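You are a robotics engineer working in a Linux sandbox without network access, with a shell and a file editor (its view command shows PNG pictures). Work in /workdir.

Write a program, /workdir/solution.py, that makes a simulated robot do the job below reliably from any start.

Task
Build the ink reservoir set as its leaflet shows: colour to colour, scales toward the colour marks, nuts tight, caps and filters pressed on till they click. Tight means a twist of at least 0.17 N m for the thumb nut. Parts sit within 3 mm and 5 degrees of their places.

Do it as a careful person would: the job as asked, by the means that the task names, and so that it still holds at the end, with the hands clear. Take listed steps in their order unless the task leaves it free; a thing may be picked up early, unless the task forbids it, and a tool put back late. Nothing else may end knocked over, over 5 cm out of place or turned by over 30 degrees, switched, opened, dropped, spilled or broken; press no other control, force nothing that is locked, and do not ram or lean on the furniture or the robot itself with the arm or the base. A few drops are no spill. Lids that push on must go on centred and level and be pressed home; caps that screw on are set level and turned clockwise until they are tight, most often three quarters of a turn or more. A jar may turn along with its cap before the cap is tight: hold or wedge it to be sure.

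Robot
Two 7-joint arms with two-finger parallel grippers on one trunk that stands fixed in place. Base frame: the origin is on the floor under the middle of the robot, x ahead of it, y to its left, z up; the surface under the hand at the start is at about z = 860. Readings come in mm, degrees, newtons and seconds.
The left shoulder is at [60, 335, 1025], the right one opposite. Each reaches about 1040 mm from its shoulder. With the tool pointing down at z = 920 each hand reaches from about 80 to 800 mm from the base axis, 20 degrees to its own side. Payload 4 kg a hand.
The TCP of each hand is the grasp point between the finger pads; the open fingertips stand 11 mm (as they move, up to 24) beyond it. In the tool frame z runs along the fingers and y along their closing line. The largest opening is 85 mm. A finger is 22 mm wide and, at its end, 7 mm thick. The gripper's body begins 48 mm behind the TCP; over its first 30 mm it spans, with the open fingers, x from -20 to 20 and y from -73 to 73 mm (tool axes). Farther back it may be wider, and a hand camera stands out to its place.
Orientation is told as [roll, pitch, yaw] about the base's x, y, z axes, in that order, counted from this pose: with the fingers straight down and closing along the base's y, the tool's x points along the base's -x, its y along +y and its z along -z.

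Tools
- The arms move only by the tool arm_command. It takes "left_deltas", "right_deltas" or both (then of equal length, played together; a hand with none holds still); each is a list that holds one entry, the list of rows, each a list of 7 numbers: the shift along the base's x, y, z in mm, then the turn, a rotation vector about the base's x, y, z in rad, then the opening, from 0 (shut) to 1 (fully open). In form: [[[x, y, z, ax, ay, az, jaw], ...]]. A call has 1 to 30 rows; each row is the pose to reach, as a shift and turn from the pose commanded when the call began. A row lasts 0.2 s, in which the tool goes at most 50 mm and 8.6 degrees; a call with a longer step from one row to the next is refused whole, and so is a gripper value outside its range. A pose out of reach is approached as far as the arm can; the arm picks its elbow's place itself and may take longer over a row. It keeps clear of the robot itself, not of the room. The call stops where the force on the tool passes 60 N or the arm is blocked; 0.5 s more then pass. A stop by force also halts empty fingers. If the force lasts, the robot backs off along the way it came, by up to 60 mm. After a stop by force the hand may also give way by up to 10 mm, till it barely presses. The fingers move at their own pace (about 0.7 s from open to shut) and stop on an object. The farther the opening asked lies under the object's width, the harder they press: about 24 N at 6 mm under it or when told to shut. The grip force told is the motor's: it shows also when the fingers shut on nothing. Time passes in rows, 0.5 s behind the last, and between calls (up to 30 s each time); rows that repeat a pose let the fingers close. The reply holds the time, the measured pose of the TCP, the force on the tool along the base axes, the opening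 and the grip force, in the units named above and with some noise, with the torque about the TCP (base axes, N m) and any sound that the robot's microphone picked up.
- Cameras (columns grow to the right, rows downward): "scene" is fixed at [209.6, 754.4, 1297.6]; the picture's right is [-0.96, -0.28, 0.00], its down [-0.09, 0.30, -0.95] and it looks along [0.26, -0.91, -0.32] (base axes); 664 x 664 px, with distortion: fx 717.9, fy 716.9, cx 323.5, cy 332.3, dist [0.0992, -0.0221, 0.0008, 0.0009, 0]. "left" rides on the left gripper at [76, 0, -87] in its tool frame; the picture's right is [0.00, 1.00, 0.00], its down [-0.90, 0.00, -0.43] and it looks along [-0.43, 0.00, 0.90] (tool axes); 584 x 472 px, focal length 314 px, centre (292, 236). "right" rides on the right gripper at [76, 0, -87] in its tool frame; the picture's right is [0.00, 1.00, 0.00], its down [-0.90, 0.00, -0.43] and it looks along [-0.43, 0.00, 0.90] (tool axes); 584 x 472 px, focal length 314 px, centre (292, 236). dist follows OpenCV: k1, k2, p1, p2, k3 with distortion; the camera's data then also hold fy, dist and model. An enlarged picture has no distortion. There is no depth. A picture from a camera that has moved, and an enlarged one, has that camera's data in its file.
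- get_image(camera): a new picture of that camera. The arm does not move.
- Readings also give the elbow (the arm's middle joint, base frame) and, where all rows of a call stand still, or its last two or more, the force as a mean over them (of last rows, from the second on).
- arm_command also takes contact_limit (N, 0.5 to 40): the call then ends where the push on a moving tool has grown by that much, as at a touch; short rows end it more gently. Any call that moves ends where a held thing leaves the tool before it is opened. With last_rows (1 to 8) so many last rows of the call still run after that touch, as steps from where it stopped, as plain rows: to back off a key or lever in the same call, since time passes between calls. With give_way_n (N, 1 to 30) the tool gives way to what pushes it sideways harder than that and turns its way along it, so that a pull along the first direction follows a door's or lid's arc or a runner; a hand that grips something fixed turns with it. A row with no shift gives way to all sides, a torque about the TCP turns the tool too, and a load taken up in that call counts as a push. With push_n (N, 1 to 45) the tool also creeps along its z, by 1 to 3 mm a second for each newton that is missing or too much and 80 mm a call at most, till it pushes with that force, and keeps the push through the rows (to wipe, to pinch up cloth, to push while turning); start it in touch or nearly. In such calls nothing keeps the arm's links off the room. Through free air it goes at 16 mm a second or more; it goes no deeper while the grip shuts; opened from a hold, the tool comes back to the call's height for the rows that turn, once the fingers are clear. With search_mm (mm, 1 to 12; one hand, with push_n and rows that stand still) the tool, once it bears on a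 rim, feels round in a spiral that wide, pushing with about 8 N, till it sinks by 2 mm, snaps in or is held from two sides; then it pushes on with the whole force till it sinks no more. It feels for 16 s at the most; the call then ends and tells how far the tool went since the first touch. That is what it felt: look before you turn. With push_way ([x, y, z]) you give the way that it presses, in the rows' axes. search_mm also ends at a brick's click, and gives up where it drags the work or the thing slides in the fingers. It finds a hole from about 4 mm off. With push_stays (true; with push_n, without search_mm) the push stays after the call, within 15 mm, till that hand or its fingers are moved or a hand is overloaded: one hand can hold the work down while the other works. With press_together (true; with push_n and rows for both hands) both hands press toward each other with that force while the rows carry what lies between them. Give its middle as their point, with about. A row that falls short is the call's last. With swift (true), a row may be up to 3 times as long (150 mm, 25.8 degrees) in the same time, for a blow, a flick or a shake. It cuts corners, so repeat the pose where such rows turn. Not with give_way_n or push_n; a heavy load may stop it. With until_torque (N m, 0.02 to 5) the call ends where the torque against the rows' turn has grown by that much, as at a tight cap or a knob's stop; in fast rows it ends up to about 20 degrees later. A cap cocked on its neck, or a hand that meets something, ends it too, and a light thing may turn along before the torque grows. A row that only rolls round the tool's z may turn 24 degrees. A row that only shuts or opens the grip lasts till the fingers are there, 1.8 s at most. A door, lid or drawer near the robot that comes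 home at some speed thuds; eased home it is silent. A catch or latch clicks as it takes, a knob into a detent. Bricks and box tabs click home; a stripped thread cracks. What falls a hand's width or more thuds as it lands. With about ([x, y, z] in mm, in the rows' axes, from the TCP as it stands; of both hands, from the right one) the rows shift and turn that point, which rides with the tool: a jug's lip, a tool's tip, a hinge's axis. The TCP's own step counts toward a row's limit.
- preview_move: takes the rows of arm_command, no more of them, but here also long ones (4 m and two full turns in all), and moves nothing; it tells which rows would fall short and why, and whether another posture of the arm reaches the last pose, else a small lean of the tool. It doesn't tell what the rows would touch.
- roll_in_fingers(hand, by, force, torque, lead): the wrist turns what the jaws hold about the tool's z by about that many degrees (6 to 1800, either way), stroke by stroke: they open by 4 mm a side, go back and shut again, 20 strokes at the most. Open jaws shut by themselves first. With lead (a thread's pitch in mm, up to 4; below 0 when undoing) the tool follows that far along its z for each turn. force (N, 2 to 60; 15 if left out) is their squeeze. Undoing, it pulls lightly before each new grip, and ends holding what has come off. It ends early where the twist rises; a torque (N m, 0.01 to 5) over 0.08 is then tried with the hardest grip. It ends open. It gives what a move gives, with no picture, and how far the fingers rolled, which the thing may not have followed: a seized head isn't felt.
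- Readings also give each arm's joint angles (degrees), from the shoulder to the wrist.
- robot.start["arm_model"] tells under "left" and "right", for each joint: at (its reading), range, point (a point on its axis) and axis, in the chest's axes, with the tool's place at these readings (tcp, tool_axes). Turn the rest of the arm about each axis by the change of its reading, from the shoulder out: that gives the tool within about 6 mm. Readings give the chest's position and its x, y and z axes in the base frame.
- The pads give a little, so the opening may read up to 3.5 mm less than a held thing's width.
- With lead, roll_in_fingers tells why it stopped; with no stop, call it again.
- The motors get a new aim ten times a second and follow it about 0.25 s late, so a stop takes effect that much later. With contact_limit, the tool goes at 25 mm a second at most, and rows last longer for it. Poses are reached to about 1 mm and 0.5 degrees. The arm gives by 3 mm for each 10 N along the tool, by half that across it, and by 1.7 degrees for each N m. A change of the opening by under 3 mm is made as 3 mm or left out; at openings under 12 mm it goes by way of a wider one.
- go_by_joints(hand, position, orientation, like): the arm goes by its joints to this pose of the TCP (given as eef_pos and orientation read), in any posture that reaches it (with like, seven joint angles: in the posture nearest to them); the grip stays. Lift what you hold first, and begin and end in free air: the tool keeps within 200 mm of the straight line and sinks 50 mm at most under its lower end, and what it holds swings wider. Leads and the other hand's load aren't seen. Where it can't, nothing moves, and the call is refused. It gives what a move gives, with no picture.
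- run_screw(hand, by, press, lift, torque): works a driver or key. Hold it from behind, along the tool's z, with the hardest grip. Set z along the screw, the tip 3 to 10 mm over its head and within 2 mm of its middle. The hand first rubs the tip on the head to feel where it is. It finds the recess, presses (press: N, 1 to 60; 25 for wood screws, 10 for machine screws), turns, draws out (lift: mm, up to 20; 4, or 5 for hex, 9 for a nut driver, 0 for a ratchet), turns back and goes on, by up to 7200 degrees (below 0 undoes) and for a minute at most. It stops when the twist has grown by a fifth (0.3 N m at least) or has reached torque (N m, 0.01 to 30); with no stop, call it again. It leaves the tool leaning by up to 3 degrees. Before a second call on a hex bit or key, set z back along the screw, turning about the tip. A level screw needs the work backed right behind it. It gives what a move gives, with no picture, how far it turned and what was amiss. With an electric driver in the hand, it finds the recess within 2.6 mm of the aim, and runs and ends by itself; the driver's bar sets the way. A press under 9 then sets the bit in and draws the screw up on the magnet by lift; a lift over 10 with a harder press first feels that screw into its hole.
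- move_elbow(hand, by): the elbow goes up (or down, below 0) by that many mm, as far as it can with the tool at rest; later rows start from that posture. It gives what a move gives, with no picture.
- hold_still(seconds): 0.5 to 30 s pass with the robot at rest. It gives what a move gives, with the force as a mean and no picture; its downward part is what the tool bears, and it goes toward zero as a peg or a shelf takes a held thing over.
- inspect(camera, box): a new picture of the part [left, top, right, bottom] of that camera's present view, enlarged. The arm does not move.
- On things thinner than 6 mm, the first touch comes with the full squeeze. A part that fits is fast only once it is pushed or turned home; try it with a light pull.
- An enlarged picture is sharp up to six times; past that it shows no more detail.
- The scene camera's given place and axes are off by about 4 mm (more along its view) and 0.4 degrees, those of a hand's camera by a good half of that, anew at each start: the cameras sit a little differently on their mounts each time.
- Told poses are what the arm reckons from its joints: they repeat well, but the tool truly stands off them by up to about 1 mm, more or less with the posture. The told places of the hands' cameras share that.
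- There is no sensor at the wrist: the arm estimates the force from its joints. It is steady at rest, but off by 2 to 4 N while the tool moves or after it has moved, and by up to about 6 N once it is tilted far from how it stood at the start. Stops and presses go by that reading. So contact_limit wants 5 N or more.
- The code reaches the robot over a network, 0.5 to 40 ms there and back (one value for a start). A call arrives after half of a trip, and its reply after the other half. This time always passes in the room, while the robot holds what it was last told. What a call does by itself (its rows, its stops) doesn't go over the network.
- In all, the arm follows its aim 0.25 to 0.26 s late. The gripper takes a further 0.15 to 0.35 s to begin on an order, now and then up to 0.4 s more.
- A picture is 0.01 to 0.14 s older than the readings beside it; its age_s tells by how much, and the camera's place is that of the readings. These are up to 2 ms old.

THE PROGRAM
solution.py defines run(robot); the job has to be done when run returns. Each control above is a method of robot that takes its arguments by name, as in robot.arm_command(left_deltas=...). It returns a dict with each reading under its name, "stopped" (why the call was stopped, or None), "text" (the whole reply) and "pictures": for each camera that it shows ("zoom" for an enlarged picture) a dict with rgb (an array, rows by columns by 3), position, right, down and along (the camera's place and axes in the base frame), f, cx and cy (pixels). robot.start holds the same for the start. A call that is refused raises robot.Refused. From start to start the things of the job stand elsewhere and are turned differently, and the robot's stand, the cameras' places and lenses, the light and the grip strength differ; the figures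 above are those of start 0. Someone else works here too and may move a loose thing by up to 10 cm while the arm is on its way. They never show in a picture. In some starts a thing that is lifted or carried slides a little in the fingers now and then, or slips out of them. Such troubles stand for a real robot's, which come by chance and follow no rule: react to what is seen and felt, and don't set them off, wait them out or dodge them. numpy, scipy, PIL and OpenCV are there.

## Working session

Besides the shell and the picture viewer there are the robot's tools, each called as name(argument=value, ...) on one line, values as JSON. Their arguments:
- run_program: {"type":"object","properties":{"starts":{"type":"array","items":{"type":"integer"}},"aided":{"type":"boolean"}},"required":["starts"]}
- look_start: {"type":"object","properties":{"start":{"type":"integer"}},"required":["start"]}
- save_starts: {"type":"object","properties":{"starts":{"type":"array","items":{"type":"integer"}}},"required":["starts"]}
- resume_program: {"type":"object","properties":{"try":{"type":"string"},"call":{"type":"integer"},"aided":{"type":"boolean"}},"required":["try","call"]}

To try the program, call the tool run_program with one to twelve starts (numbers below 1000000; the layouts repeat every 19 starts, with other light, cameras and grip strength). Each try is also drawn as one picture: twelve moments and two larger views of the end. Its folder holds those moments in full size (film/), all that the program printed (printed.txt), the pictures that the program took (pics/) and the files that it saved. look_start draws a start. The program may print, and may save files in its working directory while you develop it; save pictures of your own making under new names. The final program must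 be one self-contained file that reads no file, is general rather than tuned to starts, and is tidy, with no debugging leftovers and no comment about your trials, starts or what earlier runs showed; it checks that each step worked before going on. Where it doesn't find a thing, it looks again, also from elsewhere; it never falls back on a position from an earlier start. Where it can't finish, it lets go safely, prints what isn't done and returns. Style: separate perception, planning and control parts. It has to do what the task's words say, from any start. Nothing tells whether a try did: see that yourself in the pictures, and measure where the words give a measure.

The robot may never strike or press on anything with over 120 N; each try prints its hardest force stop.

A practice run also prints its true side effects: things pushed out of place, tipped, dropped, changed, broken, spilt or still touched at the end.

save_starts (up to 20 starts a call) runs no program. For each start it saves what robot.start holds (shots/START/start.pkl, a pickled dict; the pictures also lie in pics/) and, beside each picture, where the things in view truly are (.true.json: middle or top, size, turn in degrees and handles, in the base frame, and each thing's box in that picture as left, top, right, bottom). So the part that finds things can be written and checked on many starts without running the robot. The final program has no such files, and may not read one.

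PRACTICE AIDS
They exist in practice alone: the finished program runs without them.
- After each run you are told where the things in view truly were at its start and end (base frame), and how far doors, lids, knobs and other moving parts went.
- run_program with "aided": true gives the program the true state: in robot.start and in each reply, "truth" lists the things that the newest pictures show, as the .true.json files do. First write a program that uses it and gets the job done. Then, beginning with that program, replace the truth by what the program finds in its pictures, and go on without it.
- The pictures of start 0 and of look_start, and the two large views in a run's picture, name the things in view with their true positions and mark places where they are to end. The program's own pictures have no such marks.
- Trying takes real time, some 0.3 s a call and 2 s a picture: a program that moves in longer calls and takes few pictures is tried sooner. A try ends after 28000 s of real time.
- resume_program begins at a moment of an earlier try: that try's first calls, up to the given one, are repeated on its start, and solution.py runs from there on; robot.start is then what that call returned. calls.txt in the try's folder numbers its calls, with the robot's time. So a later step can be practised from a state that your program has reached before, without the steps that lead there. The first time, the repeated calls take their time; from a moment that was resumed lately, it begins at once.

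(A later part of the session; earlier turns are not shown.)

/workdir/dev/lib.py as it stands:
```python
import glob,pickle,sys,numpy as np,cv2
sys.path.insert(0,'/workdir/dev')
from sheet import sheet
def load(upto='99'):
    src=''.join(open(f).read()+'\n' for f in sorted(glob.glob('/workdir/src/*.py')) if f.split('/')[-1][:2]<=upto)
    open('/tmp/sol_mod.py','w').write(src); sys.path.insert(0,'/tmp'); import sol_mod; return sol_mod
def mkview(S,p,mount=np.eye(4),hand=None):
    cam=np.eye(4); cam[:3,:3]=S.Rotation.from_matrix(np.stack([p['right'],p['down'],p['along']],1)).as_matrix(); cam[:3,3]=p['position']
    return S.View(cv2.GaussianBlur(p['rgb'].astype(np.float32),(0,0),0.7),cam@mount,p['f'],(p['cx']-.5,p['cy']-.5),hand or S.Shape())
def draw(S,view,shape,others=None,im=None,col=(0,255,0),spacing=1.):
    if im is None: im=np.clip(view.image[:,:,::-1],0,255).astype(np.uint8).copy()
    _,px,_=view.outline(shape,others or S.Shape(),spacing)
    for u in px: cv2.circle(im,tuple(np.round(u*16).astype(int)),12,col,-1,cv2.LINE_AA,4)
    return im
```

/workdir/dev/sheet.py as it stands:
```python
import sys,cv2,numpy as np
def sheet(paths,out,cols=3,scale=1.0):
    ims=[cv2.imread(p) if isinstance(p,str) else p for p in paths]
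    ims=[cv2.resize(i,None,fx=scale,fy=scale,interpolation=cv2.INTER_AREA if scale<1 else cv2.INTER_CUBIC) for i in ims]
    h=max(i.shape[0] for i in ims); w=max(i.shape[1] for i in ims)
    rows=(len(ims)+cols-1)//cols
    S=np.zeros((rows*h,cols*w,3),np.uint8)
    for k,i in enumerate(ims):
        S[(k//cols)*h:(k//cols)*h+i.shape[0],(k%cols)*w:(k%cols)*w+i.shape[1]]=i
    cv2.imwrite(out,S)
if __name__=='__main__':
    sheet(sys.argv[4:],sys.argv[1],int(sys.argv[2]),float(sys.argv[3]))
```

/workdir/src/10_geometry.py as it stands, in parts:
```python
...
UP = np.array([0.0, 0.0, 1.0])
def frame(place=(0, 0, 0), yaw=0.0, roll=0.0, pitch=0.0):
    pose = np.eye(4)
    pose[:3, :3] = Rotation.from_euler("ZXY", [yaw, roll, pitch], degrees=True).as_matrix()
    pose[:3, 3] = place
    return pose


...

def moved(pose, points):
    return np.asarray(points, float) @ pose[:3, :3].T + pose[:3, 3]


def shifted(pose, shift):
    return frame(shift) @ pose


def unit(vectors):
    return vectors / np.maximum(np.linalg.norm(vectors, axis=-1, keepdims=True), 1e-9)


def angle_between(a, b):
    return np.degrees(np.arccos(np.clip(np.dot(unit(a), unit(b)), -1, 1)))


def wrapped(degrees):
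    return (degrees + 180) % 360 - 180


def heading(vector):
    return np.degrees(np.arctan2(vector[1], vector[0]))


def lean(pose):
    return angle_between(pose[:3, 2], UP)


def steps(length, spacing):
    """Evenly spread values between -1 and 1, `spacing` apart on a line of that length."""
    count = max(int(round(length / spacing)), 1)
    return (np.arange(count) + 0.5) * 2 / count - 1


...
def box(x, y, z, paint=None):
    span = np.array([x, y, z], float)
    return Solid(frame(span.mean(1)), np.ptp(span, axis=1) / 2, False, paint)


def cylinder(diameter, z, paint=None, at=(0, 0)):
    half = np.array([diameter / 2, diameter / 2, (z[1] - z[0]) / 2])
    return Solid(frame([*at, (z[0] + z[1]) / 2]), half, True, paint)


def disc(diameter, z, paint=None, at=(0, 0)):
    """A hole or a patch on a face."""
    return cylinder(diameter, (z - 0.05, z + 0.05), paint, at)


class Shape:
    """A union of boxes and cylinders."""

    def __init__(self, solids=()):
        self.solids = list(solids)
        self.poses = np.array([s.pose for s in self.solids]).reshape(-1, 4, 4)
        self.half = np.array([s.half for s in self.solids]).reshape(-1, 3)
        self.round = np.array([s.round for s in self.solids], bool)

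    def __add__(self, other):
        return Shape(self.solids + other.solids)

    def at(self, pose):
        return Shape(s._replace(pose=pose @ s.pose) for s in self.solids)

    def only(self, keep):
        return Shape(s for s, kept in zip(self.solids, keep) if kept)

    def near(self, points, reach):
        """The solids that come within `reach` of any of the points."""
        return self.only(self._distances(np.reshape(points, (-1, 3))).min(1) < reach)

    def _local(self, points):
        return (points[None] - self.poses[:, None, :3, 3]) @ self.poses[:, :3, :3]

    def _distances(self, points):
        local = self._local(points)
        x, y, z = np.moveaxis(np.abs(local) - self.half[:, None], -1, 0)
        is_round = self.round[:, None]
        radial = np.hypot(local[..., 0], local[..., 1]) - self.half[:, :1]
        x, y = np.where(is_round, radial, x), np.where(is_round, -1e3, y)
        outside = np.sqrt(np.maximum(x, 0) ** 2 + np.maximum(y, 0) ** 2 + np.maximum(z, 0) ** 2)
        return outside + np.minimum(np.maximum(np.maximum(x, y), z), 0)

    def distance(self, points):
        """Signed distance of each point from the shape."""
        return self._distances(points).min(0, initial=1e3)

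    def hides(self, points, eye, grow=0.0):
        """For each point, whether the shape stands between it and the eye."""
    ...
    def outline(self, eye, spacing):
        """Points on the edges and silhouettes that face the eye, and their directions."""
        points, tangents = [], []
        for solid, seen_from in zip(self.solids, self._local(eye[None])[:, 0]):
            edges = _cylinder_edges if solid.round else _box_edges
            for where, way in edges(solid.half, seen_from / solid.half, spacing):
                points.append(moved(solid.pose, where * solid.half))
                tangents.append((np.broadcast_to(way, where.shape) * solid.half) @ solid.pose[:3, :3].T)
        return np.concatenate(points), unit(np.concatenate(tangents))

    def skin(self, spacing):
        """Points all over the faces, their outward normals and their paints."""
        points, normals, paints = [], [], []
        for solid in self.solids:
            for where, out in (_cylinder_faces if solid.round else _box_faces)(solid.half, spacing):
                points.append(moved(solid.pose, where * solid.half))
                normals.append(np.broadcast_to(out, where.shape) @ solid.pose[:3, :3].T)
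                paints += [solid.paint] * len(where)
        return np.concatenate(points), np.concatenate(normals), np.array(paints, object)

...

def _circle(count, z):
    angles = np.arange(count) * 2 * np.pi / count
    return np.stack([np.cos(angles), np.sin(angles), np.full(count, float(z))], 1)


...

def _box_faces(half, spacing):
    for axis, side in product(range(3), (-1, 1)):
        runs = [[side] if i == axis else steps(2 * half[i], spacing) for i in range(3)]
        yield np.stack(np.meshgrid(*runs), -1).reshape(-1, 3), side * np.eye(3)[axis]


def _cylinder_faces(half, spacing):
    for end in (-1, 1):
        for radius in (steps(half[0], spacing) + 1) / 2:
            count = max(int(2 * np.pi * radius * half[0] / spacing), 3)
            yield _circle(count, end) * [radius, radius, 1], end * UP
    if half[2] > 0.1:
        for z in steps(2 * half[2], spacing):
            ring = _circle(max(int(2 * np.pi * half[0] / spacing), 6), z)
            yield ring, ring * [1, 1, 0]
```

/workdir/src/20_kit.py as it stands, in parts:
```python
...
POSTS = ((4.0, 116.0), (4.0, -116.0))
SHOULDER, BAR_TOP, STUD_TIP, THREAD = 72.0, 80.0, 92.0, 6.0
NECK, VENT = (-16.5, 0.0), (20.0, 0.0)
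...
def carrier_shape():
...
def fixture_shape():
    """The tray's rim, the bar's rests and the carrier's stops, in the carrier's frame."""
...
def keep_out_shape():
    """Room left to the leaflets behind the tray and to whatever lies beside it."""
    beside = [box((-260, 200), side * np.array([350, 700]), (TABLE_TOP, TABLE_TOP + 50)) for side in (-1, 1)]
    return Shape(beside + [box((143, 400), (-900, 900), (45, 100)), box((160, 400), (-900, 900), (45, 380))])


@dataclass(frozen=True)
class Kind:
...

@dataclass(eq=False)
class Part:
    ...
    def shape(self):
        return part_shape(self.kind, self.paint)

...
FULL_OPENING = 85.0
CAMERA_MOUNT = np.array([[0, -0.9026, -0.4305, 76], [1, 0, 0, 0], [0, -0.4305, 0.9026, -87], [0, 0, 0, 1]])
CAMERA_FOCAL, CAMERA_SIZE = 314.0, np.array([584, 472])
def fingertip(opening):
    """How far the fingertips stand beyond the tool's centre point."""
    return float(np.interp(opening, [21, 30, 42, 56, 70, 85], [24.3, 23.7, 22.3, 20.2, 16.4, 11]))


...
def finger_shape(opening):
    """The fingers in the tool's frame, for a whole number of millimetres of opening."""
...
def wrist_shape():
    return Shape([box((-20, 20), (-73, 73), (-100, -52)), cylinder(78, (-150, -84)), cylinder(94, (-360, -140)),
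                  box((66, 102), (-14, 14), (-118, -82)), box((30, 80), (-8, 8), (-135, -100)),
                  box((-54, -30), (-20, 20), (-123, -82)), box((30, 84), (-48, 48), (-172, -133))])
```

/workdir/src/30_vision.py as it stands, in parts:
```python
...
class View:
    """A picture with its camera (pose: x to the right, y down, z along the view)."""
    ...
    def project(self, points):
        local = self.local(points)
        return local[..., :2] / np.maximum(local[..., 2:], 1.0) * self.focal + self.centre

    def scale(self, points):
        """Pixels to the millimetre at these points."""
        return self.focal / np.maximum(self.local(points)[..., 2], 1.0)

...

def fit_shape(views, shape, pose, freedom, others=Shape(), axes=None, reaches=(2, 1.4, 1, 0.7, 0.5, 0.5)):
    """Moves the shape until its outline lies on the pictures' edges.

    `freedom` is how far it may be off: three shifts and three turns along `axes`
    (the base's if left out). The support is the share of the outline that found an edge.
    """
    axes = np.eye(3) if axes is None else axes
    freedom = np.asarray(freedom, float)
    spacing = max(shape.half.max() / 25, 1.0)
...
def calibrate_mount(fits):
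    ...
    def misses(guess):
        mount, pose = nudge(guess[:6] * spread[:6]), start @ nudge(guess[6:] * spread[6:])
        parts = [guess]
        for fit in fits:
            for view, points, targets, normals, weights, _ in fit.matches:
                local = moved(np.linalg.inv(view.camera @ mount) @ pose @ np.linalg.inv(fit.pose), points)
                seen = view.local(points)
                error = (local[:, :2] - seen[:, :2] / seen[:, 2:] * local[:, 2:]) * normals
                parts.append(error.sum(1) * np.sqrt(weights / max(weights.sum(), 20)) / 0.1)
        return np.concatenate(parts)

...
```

View /tmp/a.png

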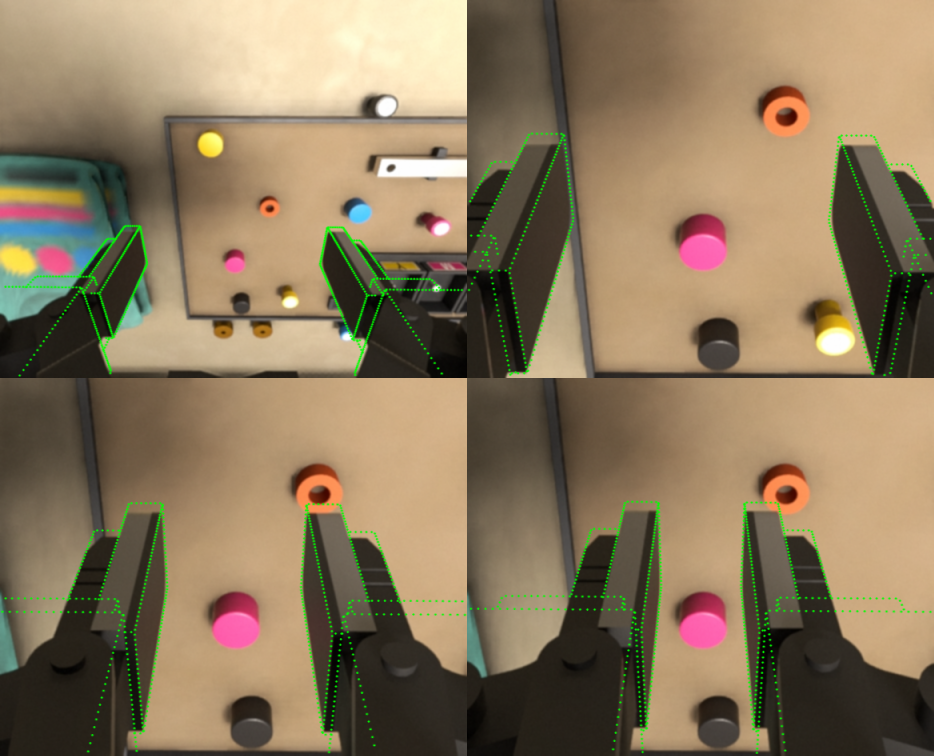

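```bash
cd /workdir; python3 - <<'E'
import re
s=open('src/10_geometry.py').read()
a=s.index('def steps('); b=s.index('Solid = ')
s=s[:a]+'''def steps(length, spacing, ends=False):
    """Evenly spread values between -1 and 1, about `spacing` apart on a line of that length."""
    count = max(int(round(length / spacing)), 1)
    return np.linspace(-1, 1, count + 1) if ends else (np.arange(count) + 0.5) * 2 / count - 1


def ramp(value, low, high):
    return np.clip((value - low) / (high - low), 0, 1)


'''+s[b:]
a=s.index('class Shape:'); b=s.index('    def _local(')
s=s[:a]+'''class Shape:
    """A union of boxes and cylinders."""

    def __init__(self, poses, half, is_round, paints):
        self.poses, self.half, self.round, self.paints = poses, half, is_round, paints

    @classmethod
    def of(cls, solids):
        return cls(np.array([s.pose for s in solids]).reshape(-1, 4, 4),
                   np.array([s.half for s in solids]).reshape(-1, 3),
                   np.array([s.round for s in solids], bool), np.array([s.paint for s in solids], object))

    def __iter__(self):
        return map(Solid, self.poses, self.half, self.round, self.paints)

    def __add__(self, other):
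        return Shape(np.concatenate([self.poses, other.poses]), np.concatenate([self.half, other.half]),
                     np.concatenate([self.round, other.round]), np.concatenate([self.paints, other.paints]))

    def __getitem__(self, keep):
        return Shape(self.poses[keep], self.half[keep], self.round[keep], self.paints[keep])

    def at(self, pose):
        return Shape(pose @ self.poses, self.half, self.round, self.paints)

    def near(self, points, reach):
        """The solids that come within `reach` of any of the points."""
        return self[self._distances(np.reshape(points, (-1, 3))).min(1) < reach]

'''+s[b:]
s=s.replace('zip(self.solids, self._local','zip(self, self._local').replace('for solid in self.solids:','for solid in self:').replace('for s in self.solids]','for s in self]')
s=s.replace('def skin(self, spacing):','def skin(self, spacing, ends=False):').replace('_box_faces)(solid.half, spacing):','_box_faces)(solid.half, spacing, ends):')
s=s.replace('def _box_faces(half, spacing):','def _box_faces(half, spacing, ends):').replace('steps(2 * half[i], spacing) for','steps(2 * half[i], spacing, ends) for')
s=s.replace('def _cylinder_faces(half, spacing):','def _cylinder_faces(half, spacing, ends):').replace('for z in steps(2 * half[2], spacing):','for z in steps(2 * half[2], spacing, ends):')
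s=s.replace('''def _circle(count, z):''','''NOTHING = Shape.of([])


def _circle(count, z):''')
s=s.replace('''    pose = np.eye(4)
    pose[:3, :3] = Rotation.from_euler("ZXY", [yaw, roll, pitch], degrees=True).as_matrix()
''','''    pose = np.eye(4)
    if yaw or roll or pitch:
        pose[:3, :3] = Rotation.from_euler("ZXY", [yaw, roll, pitch], degrees=True).as_matrix()
''')
s=s.replace('''def moved(pose''','''def inverse(pose):
    return np.linalg.inv(pose)


def moved(pose''')
open('src/10_geometry.py','w').write(s)

s=open('src/20_kit.py').read()
s=s.replace('Shape(','Shape.of(')
a=s.index('@dataclass(frozen=True)'); b=s.index('@dataclass(eq=False)')
s=s[:a]+'''def build_seal(paint):
    return [cylinder(18, (0, 9.9), paint), disc(8.9, 9.9), disc(8.9, 0)]


def build_reservoir(paint):
    return [box((-27.6, 27.6), (-19.6, 19.6), (0.4, 71.4), paint),
            cylinder(16.3, (71.4, 79.6), paint, NECK), disc(13.2, 79.6, "black", NECK),
            cylinder(10, (71.4, 81), paint, VENT), cylinder(6.2, (81, 87.5), "white", VENT)]


def build_bar(paint):
    holes = [disc(7.8, z, None, (0, y)) for _, y in POSTS for z in (0, 8)]
    return [box((-7.9, 7.9), (-125.5, 125.5), (0, 8), paint)] + holes


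def build_nut(paint):
    return [cylinder(24.3, (0, 14.1), paint), disc(6.4, 14.1), disc(6.4, 0)]


def build_cap(paint):
    return [cylinder(20.9, (0, 13.8), paint), disc(16.5, 0)]


def build_filter(paint):
    return [cylinder(17.8, (11.2, 19.9), paint), cylinder(12.4, (0, 11.2), paint),
            disc(13.2, 19.9, "white"), disc(6, 0)]


@dataclass(frozen=True)
class Kind:
    """A kind of part: its build, how the fingers take it and how it goes home."""
    name: str
    build: object
    size: tuple
    band: tuple             # the stretch of its axis that the pads may hold
    covers: tuple           # how much of that stretch they may cover, best first
    entry: float            # how far above its seat it first meets its counterpart
    push: float             # newtons that take it home
    round: bool = True
    reversible: bool = False
    clicks: bool = False


SEAL = Kind("port seal", build_seal, (18, 18, 10), (0, 10), (7.8, 6.8, 5.8, 4.8), 16, 12, reversible=True)
RESERVOIR = Kind("reservoir", build_reservoir, (56, 40, 72), (0, 72), (28, 20, 14), 16, 10, round=False)
BAR = Kind("strap bar", build_bar, (16, 252, 8), (0, 8), (6.5, 5, 3.5), 20, 10, round=False, reversible=True)
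NUT = Kind("thumb nut", build_nut, (24, 24, 14), (0, 14), (11, 9, 7.5, 6), 6, 6, reversible=True)
CAP = Kind("filler cap", build_cap, (21, 21, 14), (0, 14), (10.5, 9, 7.5, 6), 8, 17, clicks=True)
FILTER = Kind("vent filter", build_filter, (18, 18, 20), (11, 20), (12, 9, 7, 5.5), 7, 17, clicks=True)


@lru_cache(None)
def part_shape(kind, paint):
    return Shape.of(kind.build(paint))


'''+s[b:]
open('src/20_kit.py','w').write(s)
s=open('src/30_vision.py').read()
s=s.replace('others=Shape()','others=NOTHING').replace('np.linalg.inv(','inverse(')
open('src/30_vision.py','w').write(s)
s=open('dev/lib.py').read().replace('S.Shape()','S.NOTHING'); open('dev/lib.py','w').write(s)
E
cat > src/40_planning.py <<'E'
# ======================================================================================
# Planning: reach, clearance, routes and grips
# ======================================================================================

SIDES = {"left": 1, "right": -1}
DOWN = np.diag([-1.0, 1, -1, 1])
UPPER_ARM, FOREARM, WRIST_TO_TOOL = 421.0, 314.0, 310.0
FAR = 60.0


def tool_pose(place, yaw, tilt=0.0, roll=0.0):
    """Fingers down, turned by `yaw`; a positive tilt leans them toward the camera's side."""
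    return frame(place, yaw, roll, tilt) @ DOWN


Posture = namedtuple("Posture", "spare yaw")


def posture(side, pose):
    """How much reach the arm has to spare at this pose, and the tool's yaw as the wrist winds it."""
    sign, along = SIDES[side], pose[:3, 2]
    wrist = pose[:3, 3] - WRIST_TO_TOOL * along
    stretch = wrist - [60, 335 * sign, 1025]
    length = np.linalg.norm(stretch)
    way = stretch / length
    ahead = min((length ** 2 + UPPER_ARM ** 2 - FOREARM ** 2) / (2 * length), UPPER_ARM)
    forearm = stretch - ahead * way - np.sqrt(UPPER_ARM ** 2 - ahead ** 2) * unit(UP - way * way[2])
    bend = angle_between(forearm, along)
    hinge = np.cross(forearm, along)
    wound = np.degrees(np.arctan2(hinge @ pose[:3, 0], hinge @ pose[:3, 1])) % 360
    spare = min(727 - length, length - 280, wrist[0] - 200, 2 * min(bend - 14, 112 - bend, wound - 12, 348 - wound))
    expected = heading(stretch) + wound - (0 if sign > 0 else 360)
    return Posture(spare, expected + wrapped(heading(pose[:3, 1]) - 90 - expected))


def coordinates(side, pose):
    """A pose as place, yaw, tilt and roll, in which straight lines are routes that the wrist can follow."""
    _, roll, tilt = Rotation.from_matrix((pose @ DOWN)[:3, :3]).as_euler("ZXY", degrees=True)
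    return np.array([*pose[:3, 3], posture(side, pose).yaw, tilt, roll])


def pose_at(point):
    return tool_pose(point[:3], *point[3:])


Cloud = namedtuple("Cloud", "points centre radius padding")


def cloud(shape, spacing, padding=0.0):
    points = np.unique(shape.skin(spacing, ends=True)[0].round(2), axis=0)
    centre = (points.min(0) + points.max(0)) / 2
    return Cloud(points, centre, np.linalg.norm(points - centre, axis=1).max(), padding)


@lru_cache(None)
def hand_clouds(opening):
    fingers = finger_shape(opening)
    return (cloud(fingers[[0, 1]], 3.5), cloud(fingers[[4, 5]], 3.5), cloud(fingers[[2, 3, 6, 7]], 8, 2),
            cloud(wrist_shape()[[0, 1, 3, 4, 5, 6]], 12, 5), cloud(wrist_shape()[[2]], 25, 12))


def clearance(clouds, pose, obstacles, enough=FAR):
    least = enough
    for points, centre, radius, padding in clouds:
        close = obstacles.near(moved(pose, centre), radius + padding + least)
        if len(close.half):
            least = min(least, close.distance(moved(pose, points)).min() - padding)
    return least


class Router:
    """Finds ways for one hand, with what it holds, between poses that are left and reached vertically."""

    def __init__(self, side, clouds, scenery):
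        self.side, self.clouds, self.scenery = side, clouds, scenery

    def _free(self, start, end, obstacles, margin):
        way = end - start
        turn = np.abs(way[3:]).sum()
        for share in np.linspace(0.05, 1, int(np.linalg.norm(way[:3]) / 40 + turn / 10) + 2):
            if posture(self.side, pose_at(start + way * share)).spare < -4:
                return False
        sweep = np.linalg.norm(way[:3]) + 130 * np.radians(turn) + 1e-6
        share = 0.0
        while True:
            room = clearance(self.clouds, pose_at(start + way * min(share, 1)), obstacles)
            if room < margin or share >= 1:
                return room >= margin
            share += max(room - margin, 4) / sweep

    def _exits(self, point, obstacles, margin):
        """Points straight above this one from which the hand may travel."""
        found = []
        for lift in range(0, 200, 8):
            above = point + np.r_[0, 0, lift, 0, 0, 0]
            pose = pose_at(above)
            if lift and posture(self.side, pose).spare < -4:
                break
            if clearance(self.clouds, pose, obstacles) >= margin + 1 and (not found or above[2] - found[-1][2] > 30):
                found.append(above)
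        return found[:4]

    def _detours(self, start, end):
        yield []
        inward = np.r_[unit(np.array([60, 335 * SIDES[self.side]]) - (start + end)[:2] / 2), 0, 0, 0, 0]
        forward = np.r_[-1.0, 0, 0, 0, 0, 0]
        for way, distance, lift in product((inward, forward), (70, 140, 220), (0, 60, 120)):
            offset = way * distance + np.r_[0, 0, lift, 0, 0, 0]
            yield [(start + end) / 2 + offset]
            yield [start + offset, end + offset]

    def route(self, start, goal, stay_high=False):
        """The waypoints after `start`, or None."""
        start, goal = coordinates(self.side, start), coordinates(self.side, goal)
        levels = [(self.scenery.blanket, 12)] if stay_high else []
        for blanket, margin in levels + [(self.scenery.low_blanket, 14), (self.scenery.low_blanket, 6)]:
            obstacles = self.scenery.things + self.scenery.ground + blanket
            ends = product(self._exits(start, obstacles, margin), self._exits(goal, obstacles, margin))
            paths = [[first, *detour, last] for first, last in ends for detour in self._detours(first, last)]
            paths.sort(key=lambda path: 30 * len(path) + np.linalg.norm(
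                np.diff([start, *path, goal], axis=0)[:, :3], axis=1).sum())
            known = {}
            for path in paths:
                for a, b in zip(path, path[1:]):
                    key = a.tobytes() + b.tobytes()
                    if key not in known:
                        known[key] = self._free(a, b, obstacles, margin)
                    if not known[key]:
                        break
                else:
                    return [start, *path, goal]
        return None


def viewpoints(side, point, scenery, yaws=None, distance=260.0, avoid=()):
    """Tool poses from which the hand's camera sees the point, best first; `avoid` lists eyes used before."""
    obstacles = scenery.things + scenery.blanket
    yaws = SIDES[side] * np.arange(-15, 300, 30) if yaws is None else yaws
    options = []
    for yaw, tilt, (right, down), farther in product(
            yaws, (-20, -10, 0, 12, 25, 38), ((0, -0.25), (-0.4, -0.25), (0.4, -0.25), (0, -0.5), (0, 0.05)), (0, 50)):
        pose = tool_pose((0, 0, 0), yaw, tilt)
        camera = pose @ CAMERA_MOUNT
        ray = camera[:3, :3] @ unit(np.array([right, down, 1]))
        eye = point - ray * (distance + farther)
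        pose = shifted(pose, eye - camera[:3, 3])
        if posture(side, pose).spare > 8:
            repeated = sum(max(45 - angle_between(eye - point, used - point), 0) for used in avoid)
            cost = abs(angle_between(-ray, UP) - 20) + 25 * np.hypot(right, down + 0.25) + farther / 6 + repeated
            options.append((cost + 0.1 * abs(tilt), pose, eye))
    for _, pose, eye in sorted(options, key=lambda option: option[0]):
        if (clearance(hand_clouds(85), pose, obstacles, 15) >= 14
                and not scenery.things.hides((point + 22 * unit(eye - point))[None], eye)[0]):
            yield pose


Grip = namedtuple("Grip", "side held width")
Transfer = namedtuple("Transfer", "cost grip pick place")


def openings(width):
    """How wide the fingers come to a part of this width, and how wide they leave it."""
    return int(width + (11 if width > 30 else 9)), int(width + 8)


def hover_height(kind):
    return kind.entry + 9


def stance_cost(side, pose, widths, rise, scenery):
    """What it costs to stand at this pose with these openings and to rise from it; None if it can't be."""
    spare = min(posture(side, shifted(pose, UP * lift)).spare for lift in (0, rise))
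    if spare < 3:
        return None
    narrow, wide = hand_clouds(int(min(widths))), hand_clouds(int(max(widths)))
    if clearance(narrow, pose, scenery.ground, 3) < 1.7:
        return None
    room = 7.0
    for clouds, lift in [(wide, 0), (narrow, 0)] + [(wide, lift) for lift in np.arange(8, rise + 8, 8)]:
        room = clearance(clouds, shifted(pose, UP * lift), scenery.things, room)
        if room < 1.2:
            return None
    return 12 * (1 / room - 1 / 7) + 0.08 * max(25 - spare, 0)


def view_cost(pose, target, things):
    """A charge on poses from which the camera sees little of the surroundings of `target`."""
    eye = moved(pose, CAMERA_MOUNT[:3, 3])
    points = target + _circle(8, 0) * 8
    return 3 * things.hides(points + 3 * unit(eye - points), eye).mean()


def grip_styles(part):
    """The ways to take the part as (cost, tilt against its axis, shift along the pad, cover), best first."""
    kind, leaning = part.kind, lean(part.pose)
    if leaning < 40:
        tilts = {0: 0.2, 10: 0, 18: 1, -10: 1.2, 26: 2.5, -18: 2.8, 35: 5}
    else:
        tilts = {sign * (tilt + (90 if leaning > 135 else 0)): abs(tilt - 45) / 10
                 for sign in (-1, 1) for tilt in (35, 45, 55)}
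    shifts = (0, -3, 3, -6, 6) if kind.round else (0,)
    return sorted((cost + 0.1 * shift ** 2 + 12 * (1 - cover / kind.covers[0]) ** 1.5, tilt, shift, cover)
                  for (tilt, cost), shift, cover in product(tilts.items(), shifts, kind.covers))


def grip_spins(part):
    """The turns about the part's axis at which the fingers may close on it, with its width there."""
    kind = part.kind
    if not kind.round:
        return [(spin, width) for spin, width in zip((0, 90, 180, 270), kind.size[1::-1] * 2) if width < 70]
    if 40 <= lean(part.pose) <= 135:
        level = heading(part.pose[2, :3])
        return [(level, kind.size[0]), (level + 180, kind.size[0])]
    return [(spin - heading(part.pose[:3, 0]), kind.size[0]) for spin in range(0, 360, 15)]


def grip_frame(kind, spin, tilt, shift, cover, width):
    """The tool's pose in the part's frame."""
    crossing = kind.band[1] - cover if abs(tilt) < 90 else kind.band[0] + cover
    return tool_pose(UP * crossing, spin, tilt) @ frame((-shift, 0, -fingertip(width)))


def best_place(part, grip, places, scenery):
    """The cheapest (cost, tool pose) among the places for a part held so, or None."""
    rise, options = hover_height(part.kind), []
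    for extra, pose in places(grip):
        cost = stance_cost(grip.side, pose, (grip.width, openings(grip.width)[1]), rise, scenery)
        if cost is not None:
            target = moved(pose @ grip.held, UP * part.kind.entry)
            options.append((cost + extra + view_cost(shifted(pose, UP * rise), target, scenery.things), pose))
    return min(options, key=lambda option: option[0], default=None)


def pick_rise(part, pick, width):
    """How far above its grip the hand stands when the fingertips are well over the part."""
    lowest = min(moved(pick, [x, 0, fingertip(width)])[2] for x in (-11, 11))
    top = np.concatenate(part.shape.at(part.pose).corners())[:, 2].max()
    return top + 10 - lowest


def pick_cost(part, side, pick, width, scenery):
    if angle_between(pick[:3, 2], -UP) > 60 or abs(pick[2, 1]) > 0.4:
        return None
    rise = pick_rise(part, pick, width)
    cost = stance_cost(side, pick, (width, openings(width)[0]), rise, scenery)
    if cost is None:
        return None
    top = moved(part.pose, UP * part.kind.size[2])
    return cost + view_cost(shifted(pick, UP * rise), top, scenery.things)


def transfers(part, places, scenery, preferred_side):
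    """Ways to take the part and set it at one of the places, cheapest first.

    `places(grip)` gives (extra cost, tool pose) for a part held so.
    """
    kind, waiting = part.kind, []
    for style_cost, tilt, shift, cover in grip_styles(part):
        waiting.sort(key=lambda transfer: transfer.cost)
        while waiting and waiting[0].cost <= style_cost + 1.5:
            yield waiting.pop(0)
        for side in SIDES:
            found, place = [], False
            for spin, width in grip_spins(part):
                taken = grip_frame(kind, spin, tilt, shift, cover, width)
                grip = Grip(side, inverse(frame(yaw=-spin * kind.round) @ taken), width)
                cost = pick_cost(part, side, part.pose @ taken, width, scenery)
                if cost is None:
                    continue
                if place is False or not kind.round:
                    place = best_place(part, grip, places, scenery)
                if place:
                    winding = abs(posture(side, part.pose @ taken).yaw - posture(side, place[1]).yaw)
                    cost += style_cost + place[0] + winding / 300 + 0.5 * (side != preferred_side)
                    found.append(Transfer(cost, grip, part.pose @ taken, place[1]))
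                elif kind.round:
                    break
            waiting += sorted(found, key=lambda transfer: transfer.cost)[:3]
    yield from sorted(waiting, key=lambda transfer: transfer.cost)


def seat_places(kind, seat):
    """The tool poses that put a held part on its seat."""
    spins = range(0, 360, 15) if kind.round else (0, 180) if kind.reversible else (0,)
    return lambda grip: [(0.0, seat @ frame(yaw=spin) @ inverse(grip.held)) for spin in spins]


def resting_places(part, spots, scenery):
    """The tool poses that set a held part down at one of the spots, upright or a quarter turn nearer to it."""
    def places(grip):
        upside_down = grip.held[2, 2] > 0
        turned = frame(pitch=90 * np.sign(grip.held[0, 2])) if upside_down else np.eye(4)
        corners = np.concatenate(part.shape.at(turned).corners())
        foot = np.r_[corners[:, :2].mean(0), corners[:, 2].min()]
        for (rank, spot), spin in product(enumerate(spots), range(0, 360, 30)):
            pose = spot @ frame(yaw=spin) @ frame(-foot) @ turned @ inverse(grip.held)
            gap = max(1.8 - clearance(hand_clouds(int(grip.width)), pose, scenery.ground, 2), 0)
            body = moved(pose @ grip.held, np.concatenate(part.shape.skin(10, ends=True)[:1]))
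            if gap < 6 and scenery.things.distance(body).min() > 12:
                unturned = 0 if part.kind.round else abs(wrapped(spin)) / 45
                yield 0.5 * rank + gap + unturned, shifted(pose, UP * gap)
    return places


Stroke = namedtuple("Stroke", "side held start arc")


def screw_strokes(seat, scenery, preferred_side):
    """Ways to turn a nut that ends on this seat: a grip, the turn it starts at and the arc it covers."""
    spins, options = np.arange(-345, 360, 15), []
    width = NUT.size[0]
    for side, (tilt, cost) in product(SIDES, {0: 0, 10: 2, -10: 2.5, 18: 4, -18: 4.5, 25: 7}.items()):
        held = inverse(grip_frame(NUT, 0, tilt, 0, 11 - 11 * np.tan(np.radians(abs(tilt))), width))
        run = []
        for spin in spins:
            pose = seat @ frame(yaw=spin) @ inverse(held)
            arm = posture(side, pose)
            fits = (abs(arm.yaw - spin) < 90 and arm.spare > 10
                    and stance_cost(side, pose, (width, openings(width)[0]), THREAD + 16, scenery) is not None)
            run = (run + [(spin, arm.spare)])[-11:] if fits else []
            if len(run) > 3:
                arc = run[-1][0] - run[0][0]
                tight = 0.05 * max(40 - min(spare for _, spare in run), 0)
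                options.append((cost + 300 / arc + tight + 0.3 * (side != preferred_side), Stroke(side, held, spin, arc)))
    return [stroke for _, stroke in sorted(options, key=lambda option: option[0])]

E
cat > src/50_control.py <<'E'
# ======================================================================================
# Control: one arm with its fingers and its camera
# ======================================================================================

class Trouble(Exception):
    """A step did not go as planned."""


class Arm:
    def __init__(self, robot, side):
        self.robot, self.side = robot, side
        self.opening = FULL_OPENING
        self.mount = np.eye(4)
        self.gains = np.ones(3, np.float32)
        self.clicks = 0
        self._read(robot.start)

    def _read(self, reply):
        self.pose = frame(reply[f"{self.side}_eef_pos"])
        self.pose[:3, :3] = Rotation.from_euler("xyz", reply[f"{self.side}_orientation"], degrees=True).as_matrix()
        self.pose = self.pose @ DOWN
        self.width = reply[f"{self.side}_grip_width"]
        heard = [line for line in reply["text"].splitlines() if line.startswith("heard")]
        self.clicks += any("snap" in line or "click" in line for line in heard)

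    def _command(self, steps, **options):
        """Runs rows of shifts and rotation vectors; returns why they were stopped, if they were."""
        rows = [[*map(float, step), self.opening / FULL_OPENING] for step in steps]
        try:
            reply = self.robot.arm_command(**{f"{self.side}_deltas": [rows]}, **options)
        except self.robot.Refused as refusal:
            raise Trouble(f"the {self.side} arm refused a move: {refusal}") from refusal
        self._read(reply)
        return reply["stopped"]

    @staticmethod
    def _step(start, end):
        return np.r_[end[:3, 3] - start[:3, 3], Rotation.from_matrix(end[:3, :3] @ start[:3, :3].T).as_rotvec()]

    def error(self, goal):
        """Millimetres and degrees between the tool and this pose."""
        step = self._step(self.pose, goal)
        return np.linalg.norm(step[:3]), np.degrees(np.linalg.norm(step[3:]))

    def follow(self, waypoints, pace=36.0):
        """Goes through the waypoints (as `coordinates` gives them), coming to rest at each."""
        for goal in waypoints[1:]:
            start = coordinates(self.side, self.pose)
            way = goal - start
            if np.abs(way).max() < 1:
                continue
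            count = int(max(np.linalg.norm(way[:3]) / pace, np.abs(way[3:]).sum() / 7.5)) + 1
            for chunk in np.array_split(np.arange(1, count + 1), (count - 1) // 20 + 1):
                stopped = self._command([self._step(self.pose, pose_at(start + way * i / count)) for i in chunk])
                if stopped:
                    raise Trouble(f"the {self.side} arm was stopped: {stopped}")
            if max(self.error(pose_at(goal))) > 8:
                self.settle(pose_at(goal))

    def settle(self, goal, tolerance=0.45):
        """Closes in on a nearby pose in free air."""
        for _ in range(3):
            distance, angle = self.error(goal)
            if distance < tolerance and angle < 0.8 * tolerance:
                return
            count = int(max(distance / 15, angle / 5)) + 1
            if count > 12:
                break
            step = self._step(self.pose, goal)
            stopped = self._command([step * min(i / count, 1) for i in range(1, count + 2)])
            if stopped:
                raise Trouble(f"the {self.side} arm was stopped: {stopped}")
        if max(self.error(goal)) > 3:
            raise Trouble(f"the {self.side} arm does not reach its place")

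    def rise(self, height):
        count = int(height / 12) + 1
        stopped = self._command([[0, 0, height * i / count, 0, 0, 0] for i in range(1, count + 1)])
        if stopped:
            raise Trouble(f"the {self.side} arm was stopped: {stopped}")

    def lower(self, level, limit):
        """Goes straight down to this height or to a touch of `limit` newtons; returns the height left."""
        for attempt in range(4):
            before = self.pose[2, 3]
            count = int(np.clip((before - level) / 2.5, 2, 30))
            stopped = self._command([[0, 0, (level - before) * i / count, 0, 0, 0] for i in range(1, count + 1)],
                                    contact_limit=limit)
            if not stopped or self.pose[2, 3] < level + 2.5 or (attempt and before - self.pose[2, 3] < 1):
                break
        return self.pose[2, 3] - level

    def push(self, force, seconds=1.2, search=None):
        """Presses straight down, feeling round for the hole if `search` gives a width."""
        options = {"search_mm": search} if search else {}
        self._command([np.zeros(6)] * int(seconds / 0.2), push_n=force, push_way=[0, 0, -1], **options)

    def twist(self, centre, angle, sink=0.0, pace=8.0, **options):
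        """Turns about the vertical through `centre` (clockwise below 0); returns whether it was stopped."""
        count = int(abs(angle) / pace) + 1
        poses = [frame(centre - UP * sink * share, angle * share) @ frame(-centre) @ self.pose
                 for share in np.arange(1, count + 1) / count]
        return self._command([self._step(self.pose, pose) for pose in poses], **options)

    def set_fingers(self, opening):
        if opening != self.opening:
            self.opening = opening
            self._command([np.zeros(6)])

    def picture(self, point=None, radius=None):
        """The camera's whole view, or an enlargement that spans `radius` millimetres round the point."""
        if point is None:
            reply = self.robot.get_image(camera=self.side)
        else:
            whole = View(np.zeros((*CAMERA_SIZE[::-1], 0)), self.pose @ CAMERA_MOUNT @ self.mount,
                         CAMERA_FOCAL, CAMERA_SIZE / 2, NOTHING)
            half = CAMERA_SIZE / 2 * np.clip(radius * whole.scale(point) / (CAMERA_SIZE[1] / 2), 1 / 6, 1)
            middle = np.clip(whole.project(point), half, CAMERA_SIZE - half)
            reply = self.robot.inspect(camera=self.side, box=[int(round(v)) for v in (*middle - half, *middle + half)])
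        self._read(reply)
        return self.view(reply["pictures"][self.side if point is None else "zoom"])

    def view(self, picture):
        camera = frame(picture["position"])
        camera[:3, :3] = Rotation.from_matrix(np.transpose([picture[k] for k in ("right", "down", "along")])).as_matrix()
        image = cv2.GaussianBlur(picture["rgb"].astype(np.float32), (0, 0), 0.7) * self.gains
        fingers = finger_shape(int(round(max(self.width, 0)))).at(camera @ inverse(CAMERA_MOUNT))
        return View(image, camera @ self.mount, picture["f"], (picture["cx"] - 0.5, picture["cy"] - 0.5), fingers)

E
python3 - <<'E'
import sys; sys.path.insert(0,'/workdir/dev')
from lib import *
import time
S=load('50')
for side,p,yaw in(('left',(433,155,1125),0),('right',(413,-202,1144),0),('right',(588,-75,975),-90),('left',(608,66,979),90),('left',(608,66,979),250)):
    T=S.tool_pose(p,yaw,10); print(S.posture(side,T),S.coordinates(side,T))
t=time.time()
for i in range(200): S.posture(side,T)
print((time.time()-t)/200)
print([len(c.points) for c in S.hand_clouds(27)])
C=(S.carrier_shape()+S.fixture_shape()+S.keep_out_shape()).at(S.frame((604,-50,871)))
T=S.tool_pose((604,-25,897),90,0); t=time.time()
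for i in range(100): c=S.clearance(S.hand_clouds(27),T,C,7)
print(c,(time.time()-t)/100)
E
```

```text
Posture(spare=np.float64(21.321427687935625), yaw=np.float64(360.0)) [ 433.  155. 1125.  360.   10.    0.]
Posture(spare=np.float64(13.121451579588125), yaw=np.float64(-360.0)) [ 413. -202. 1144. -360.   10.    0.]
Posture(spare=np.float64(78.2909280975064), yaw=np.float64(-90.0)) [588. -75. 975. -90.  10.   0.]
Posture(spare=np.float64(71.32944465642467), yaw=np.float64(90.0)) [608.  66. 979.  90.  10.   0.]
Posture(spare=np.float64(50.928379106104614), yaw=np.float64(-110.0)) [ 608.   66.  979. -110.   10.    0.]
8.887171745300293e-05
[327, 327, 348, 660, 132]
2.1000000000000227 0.0007342839241027832
```

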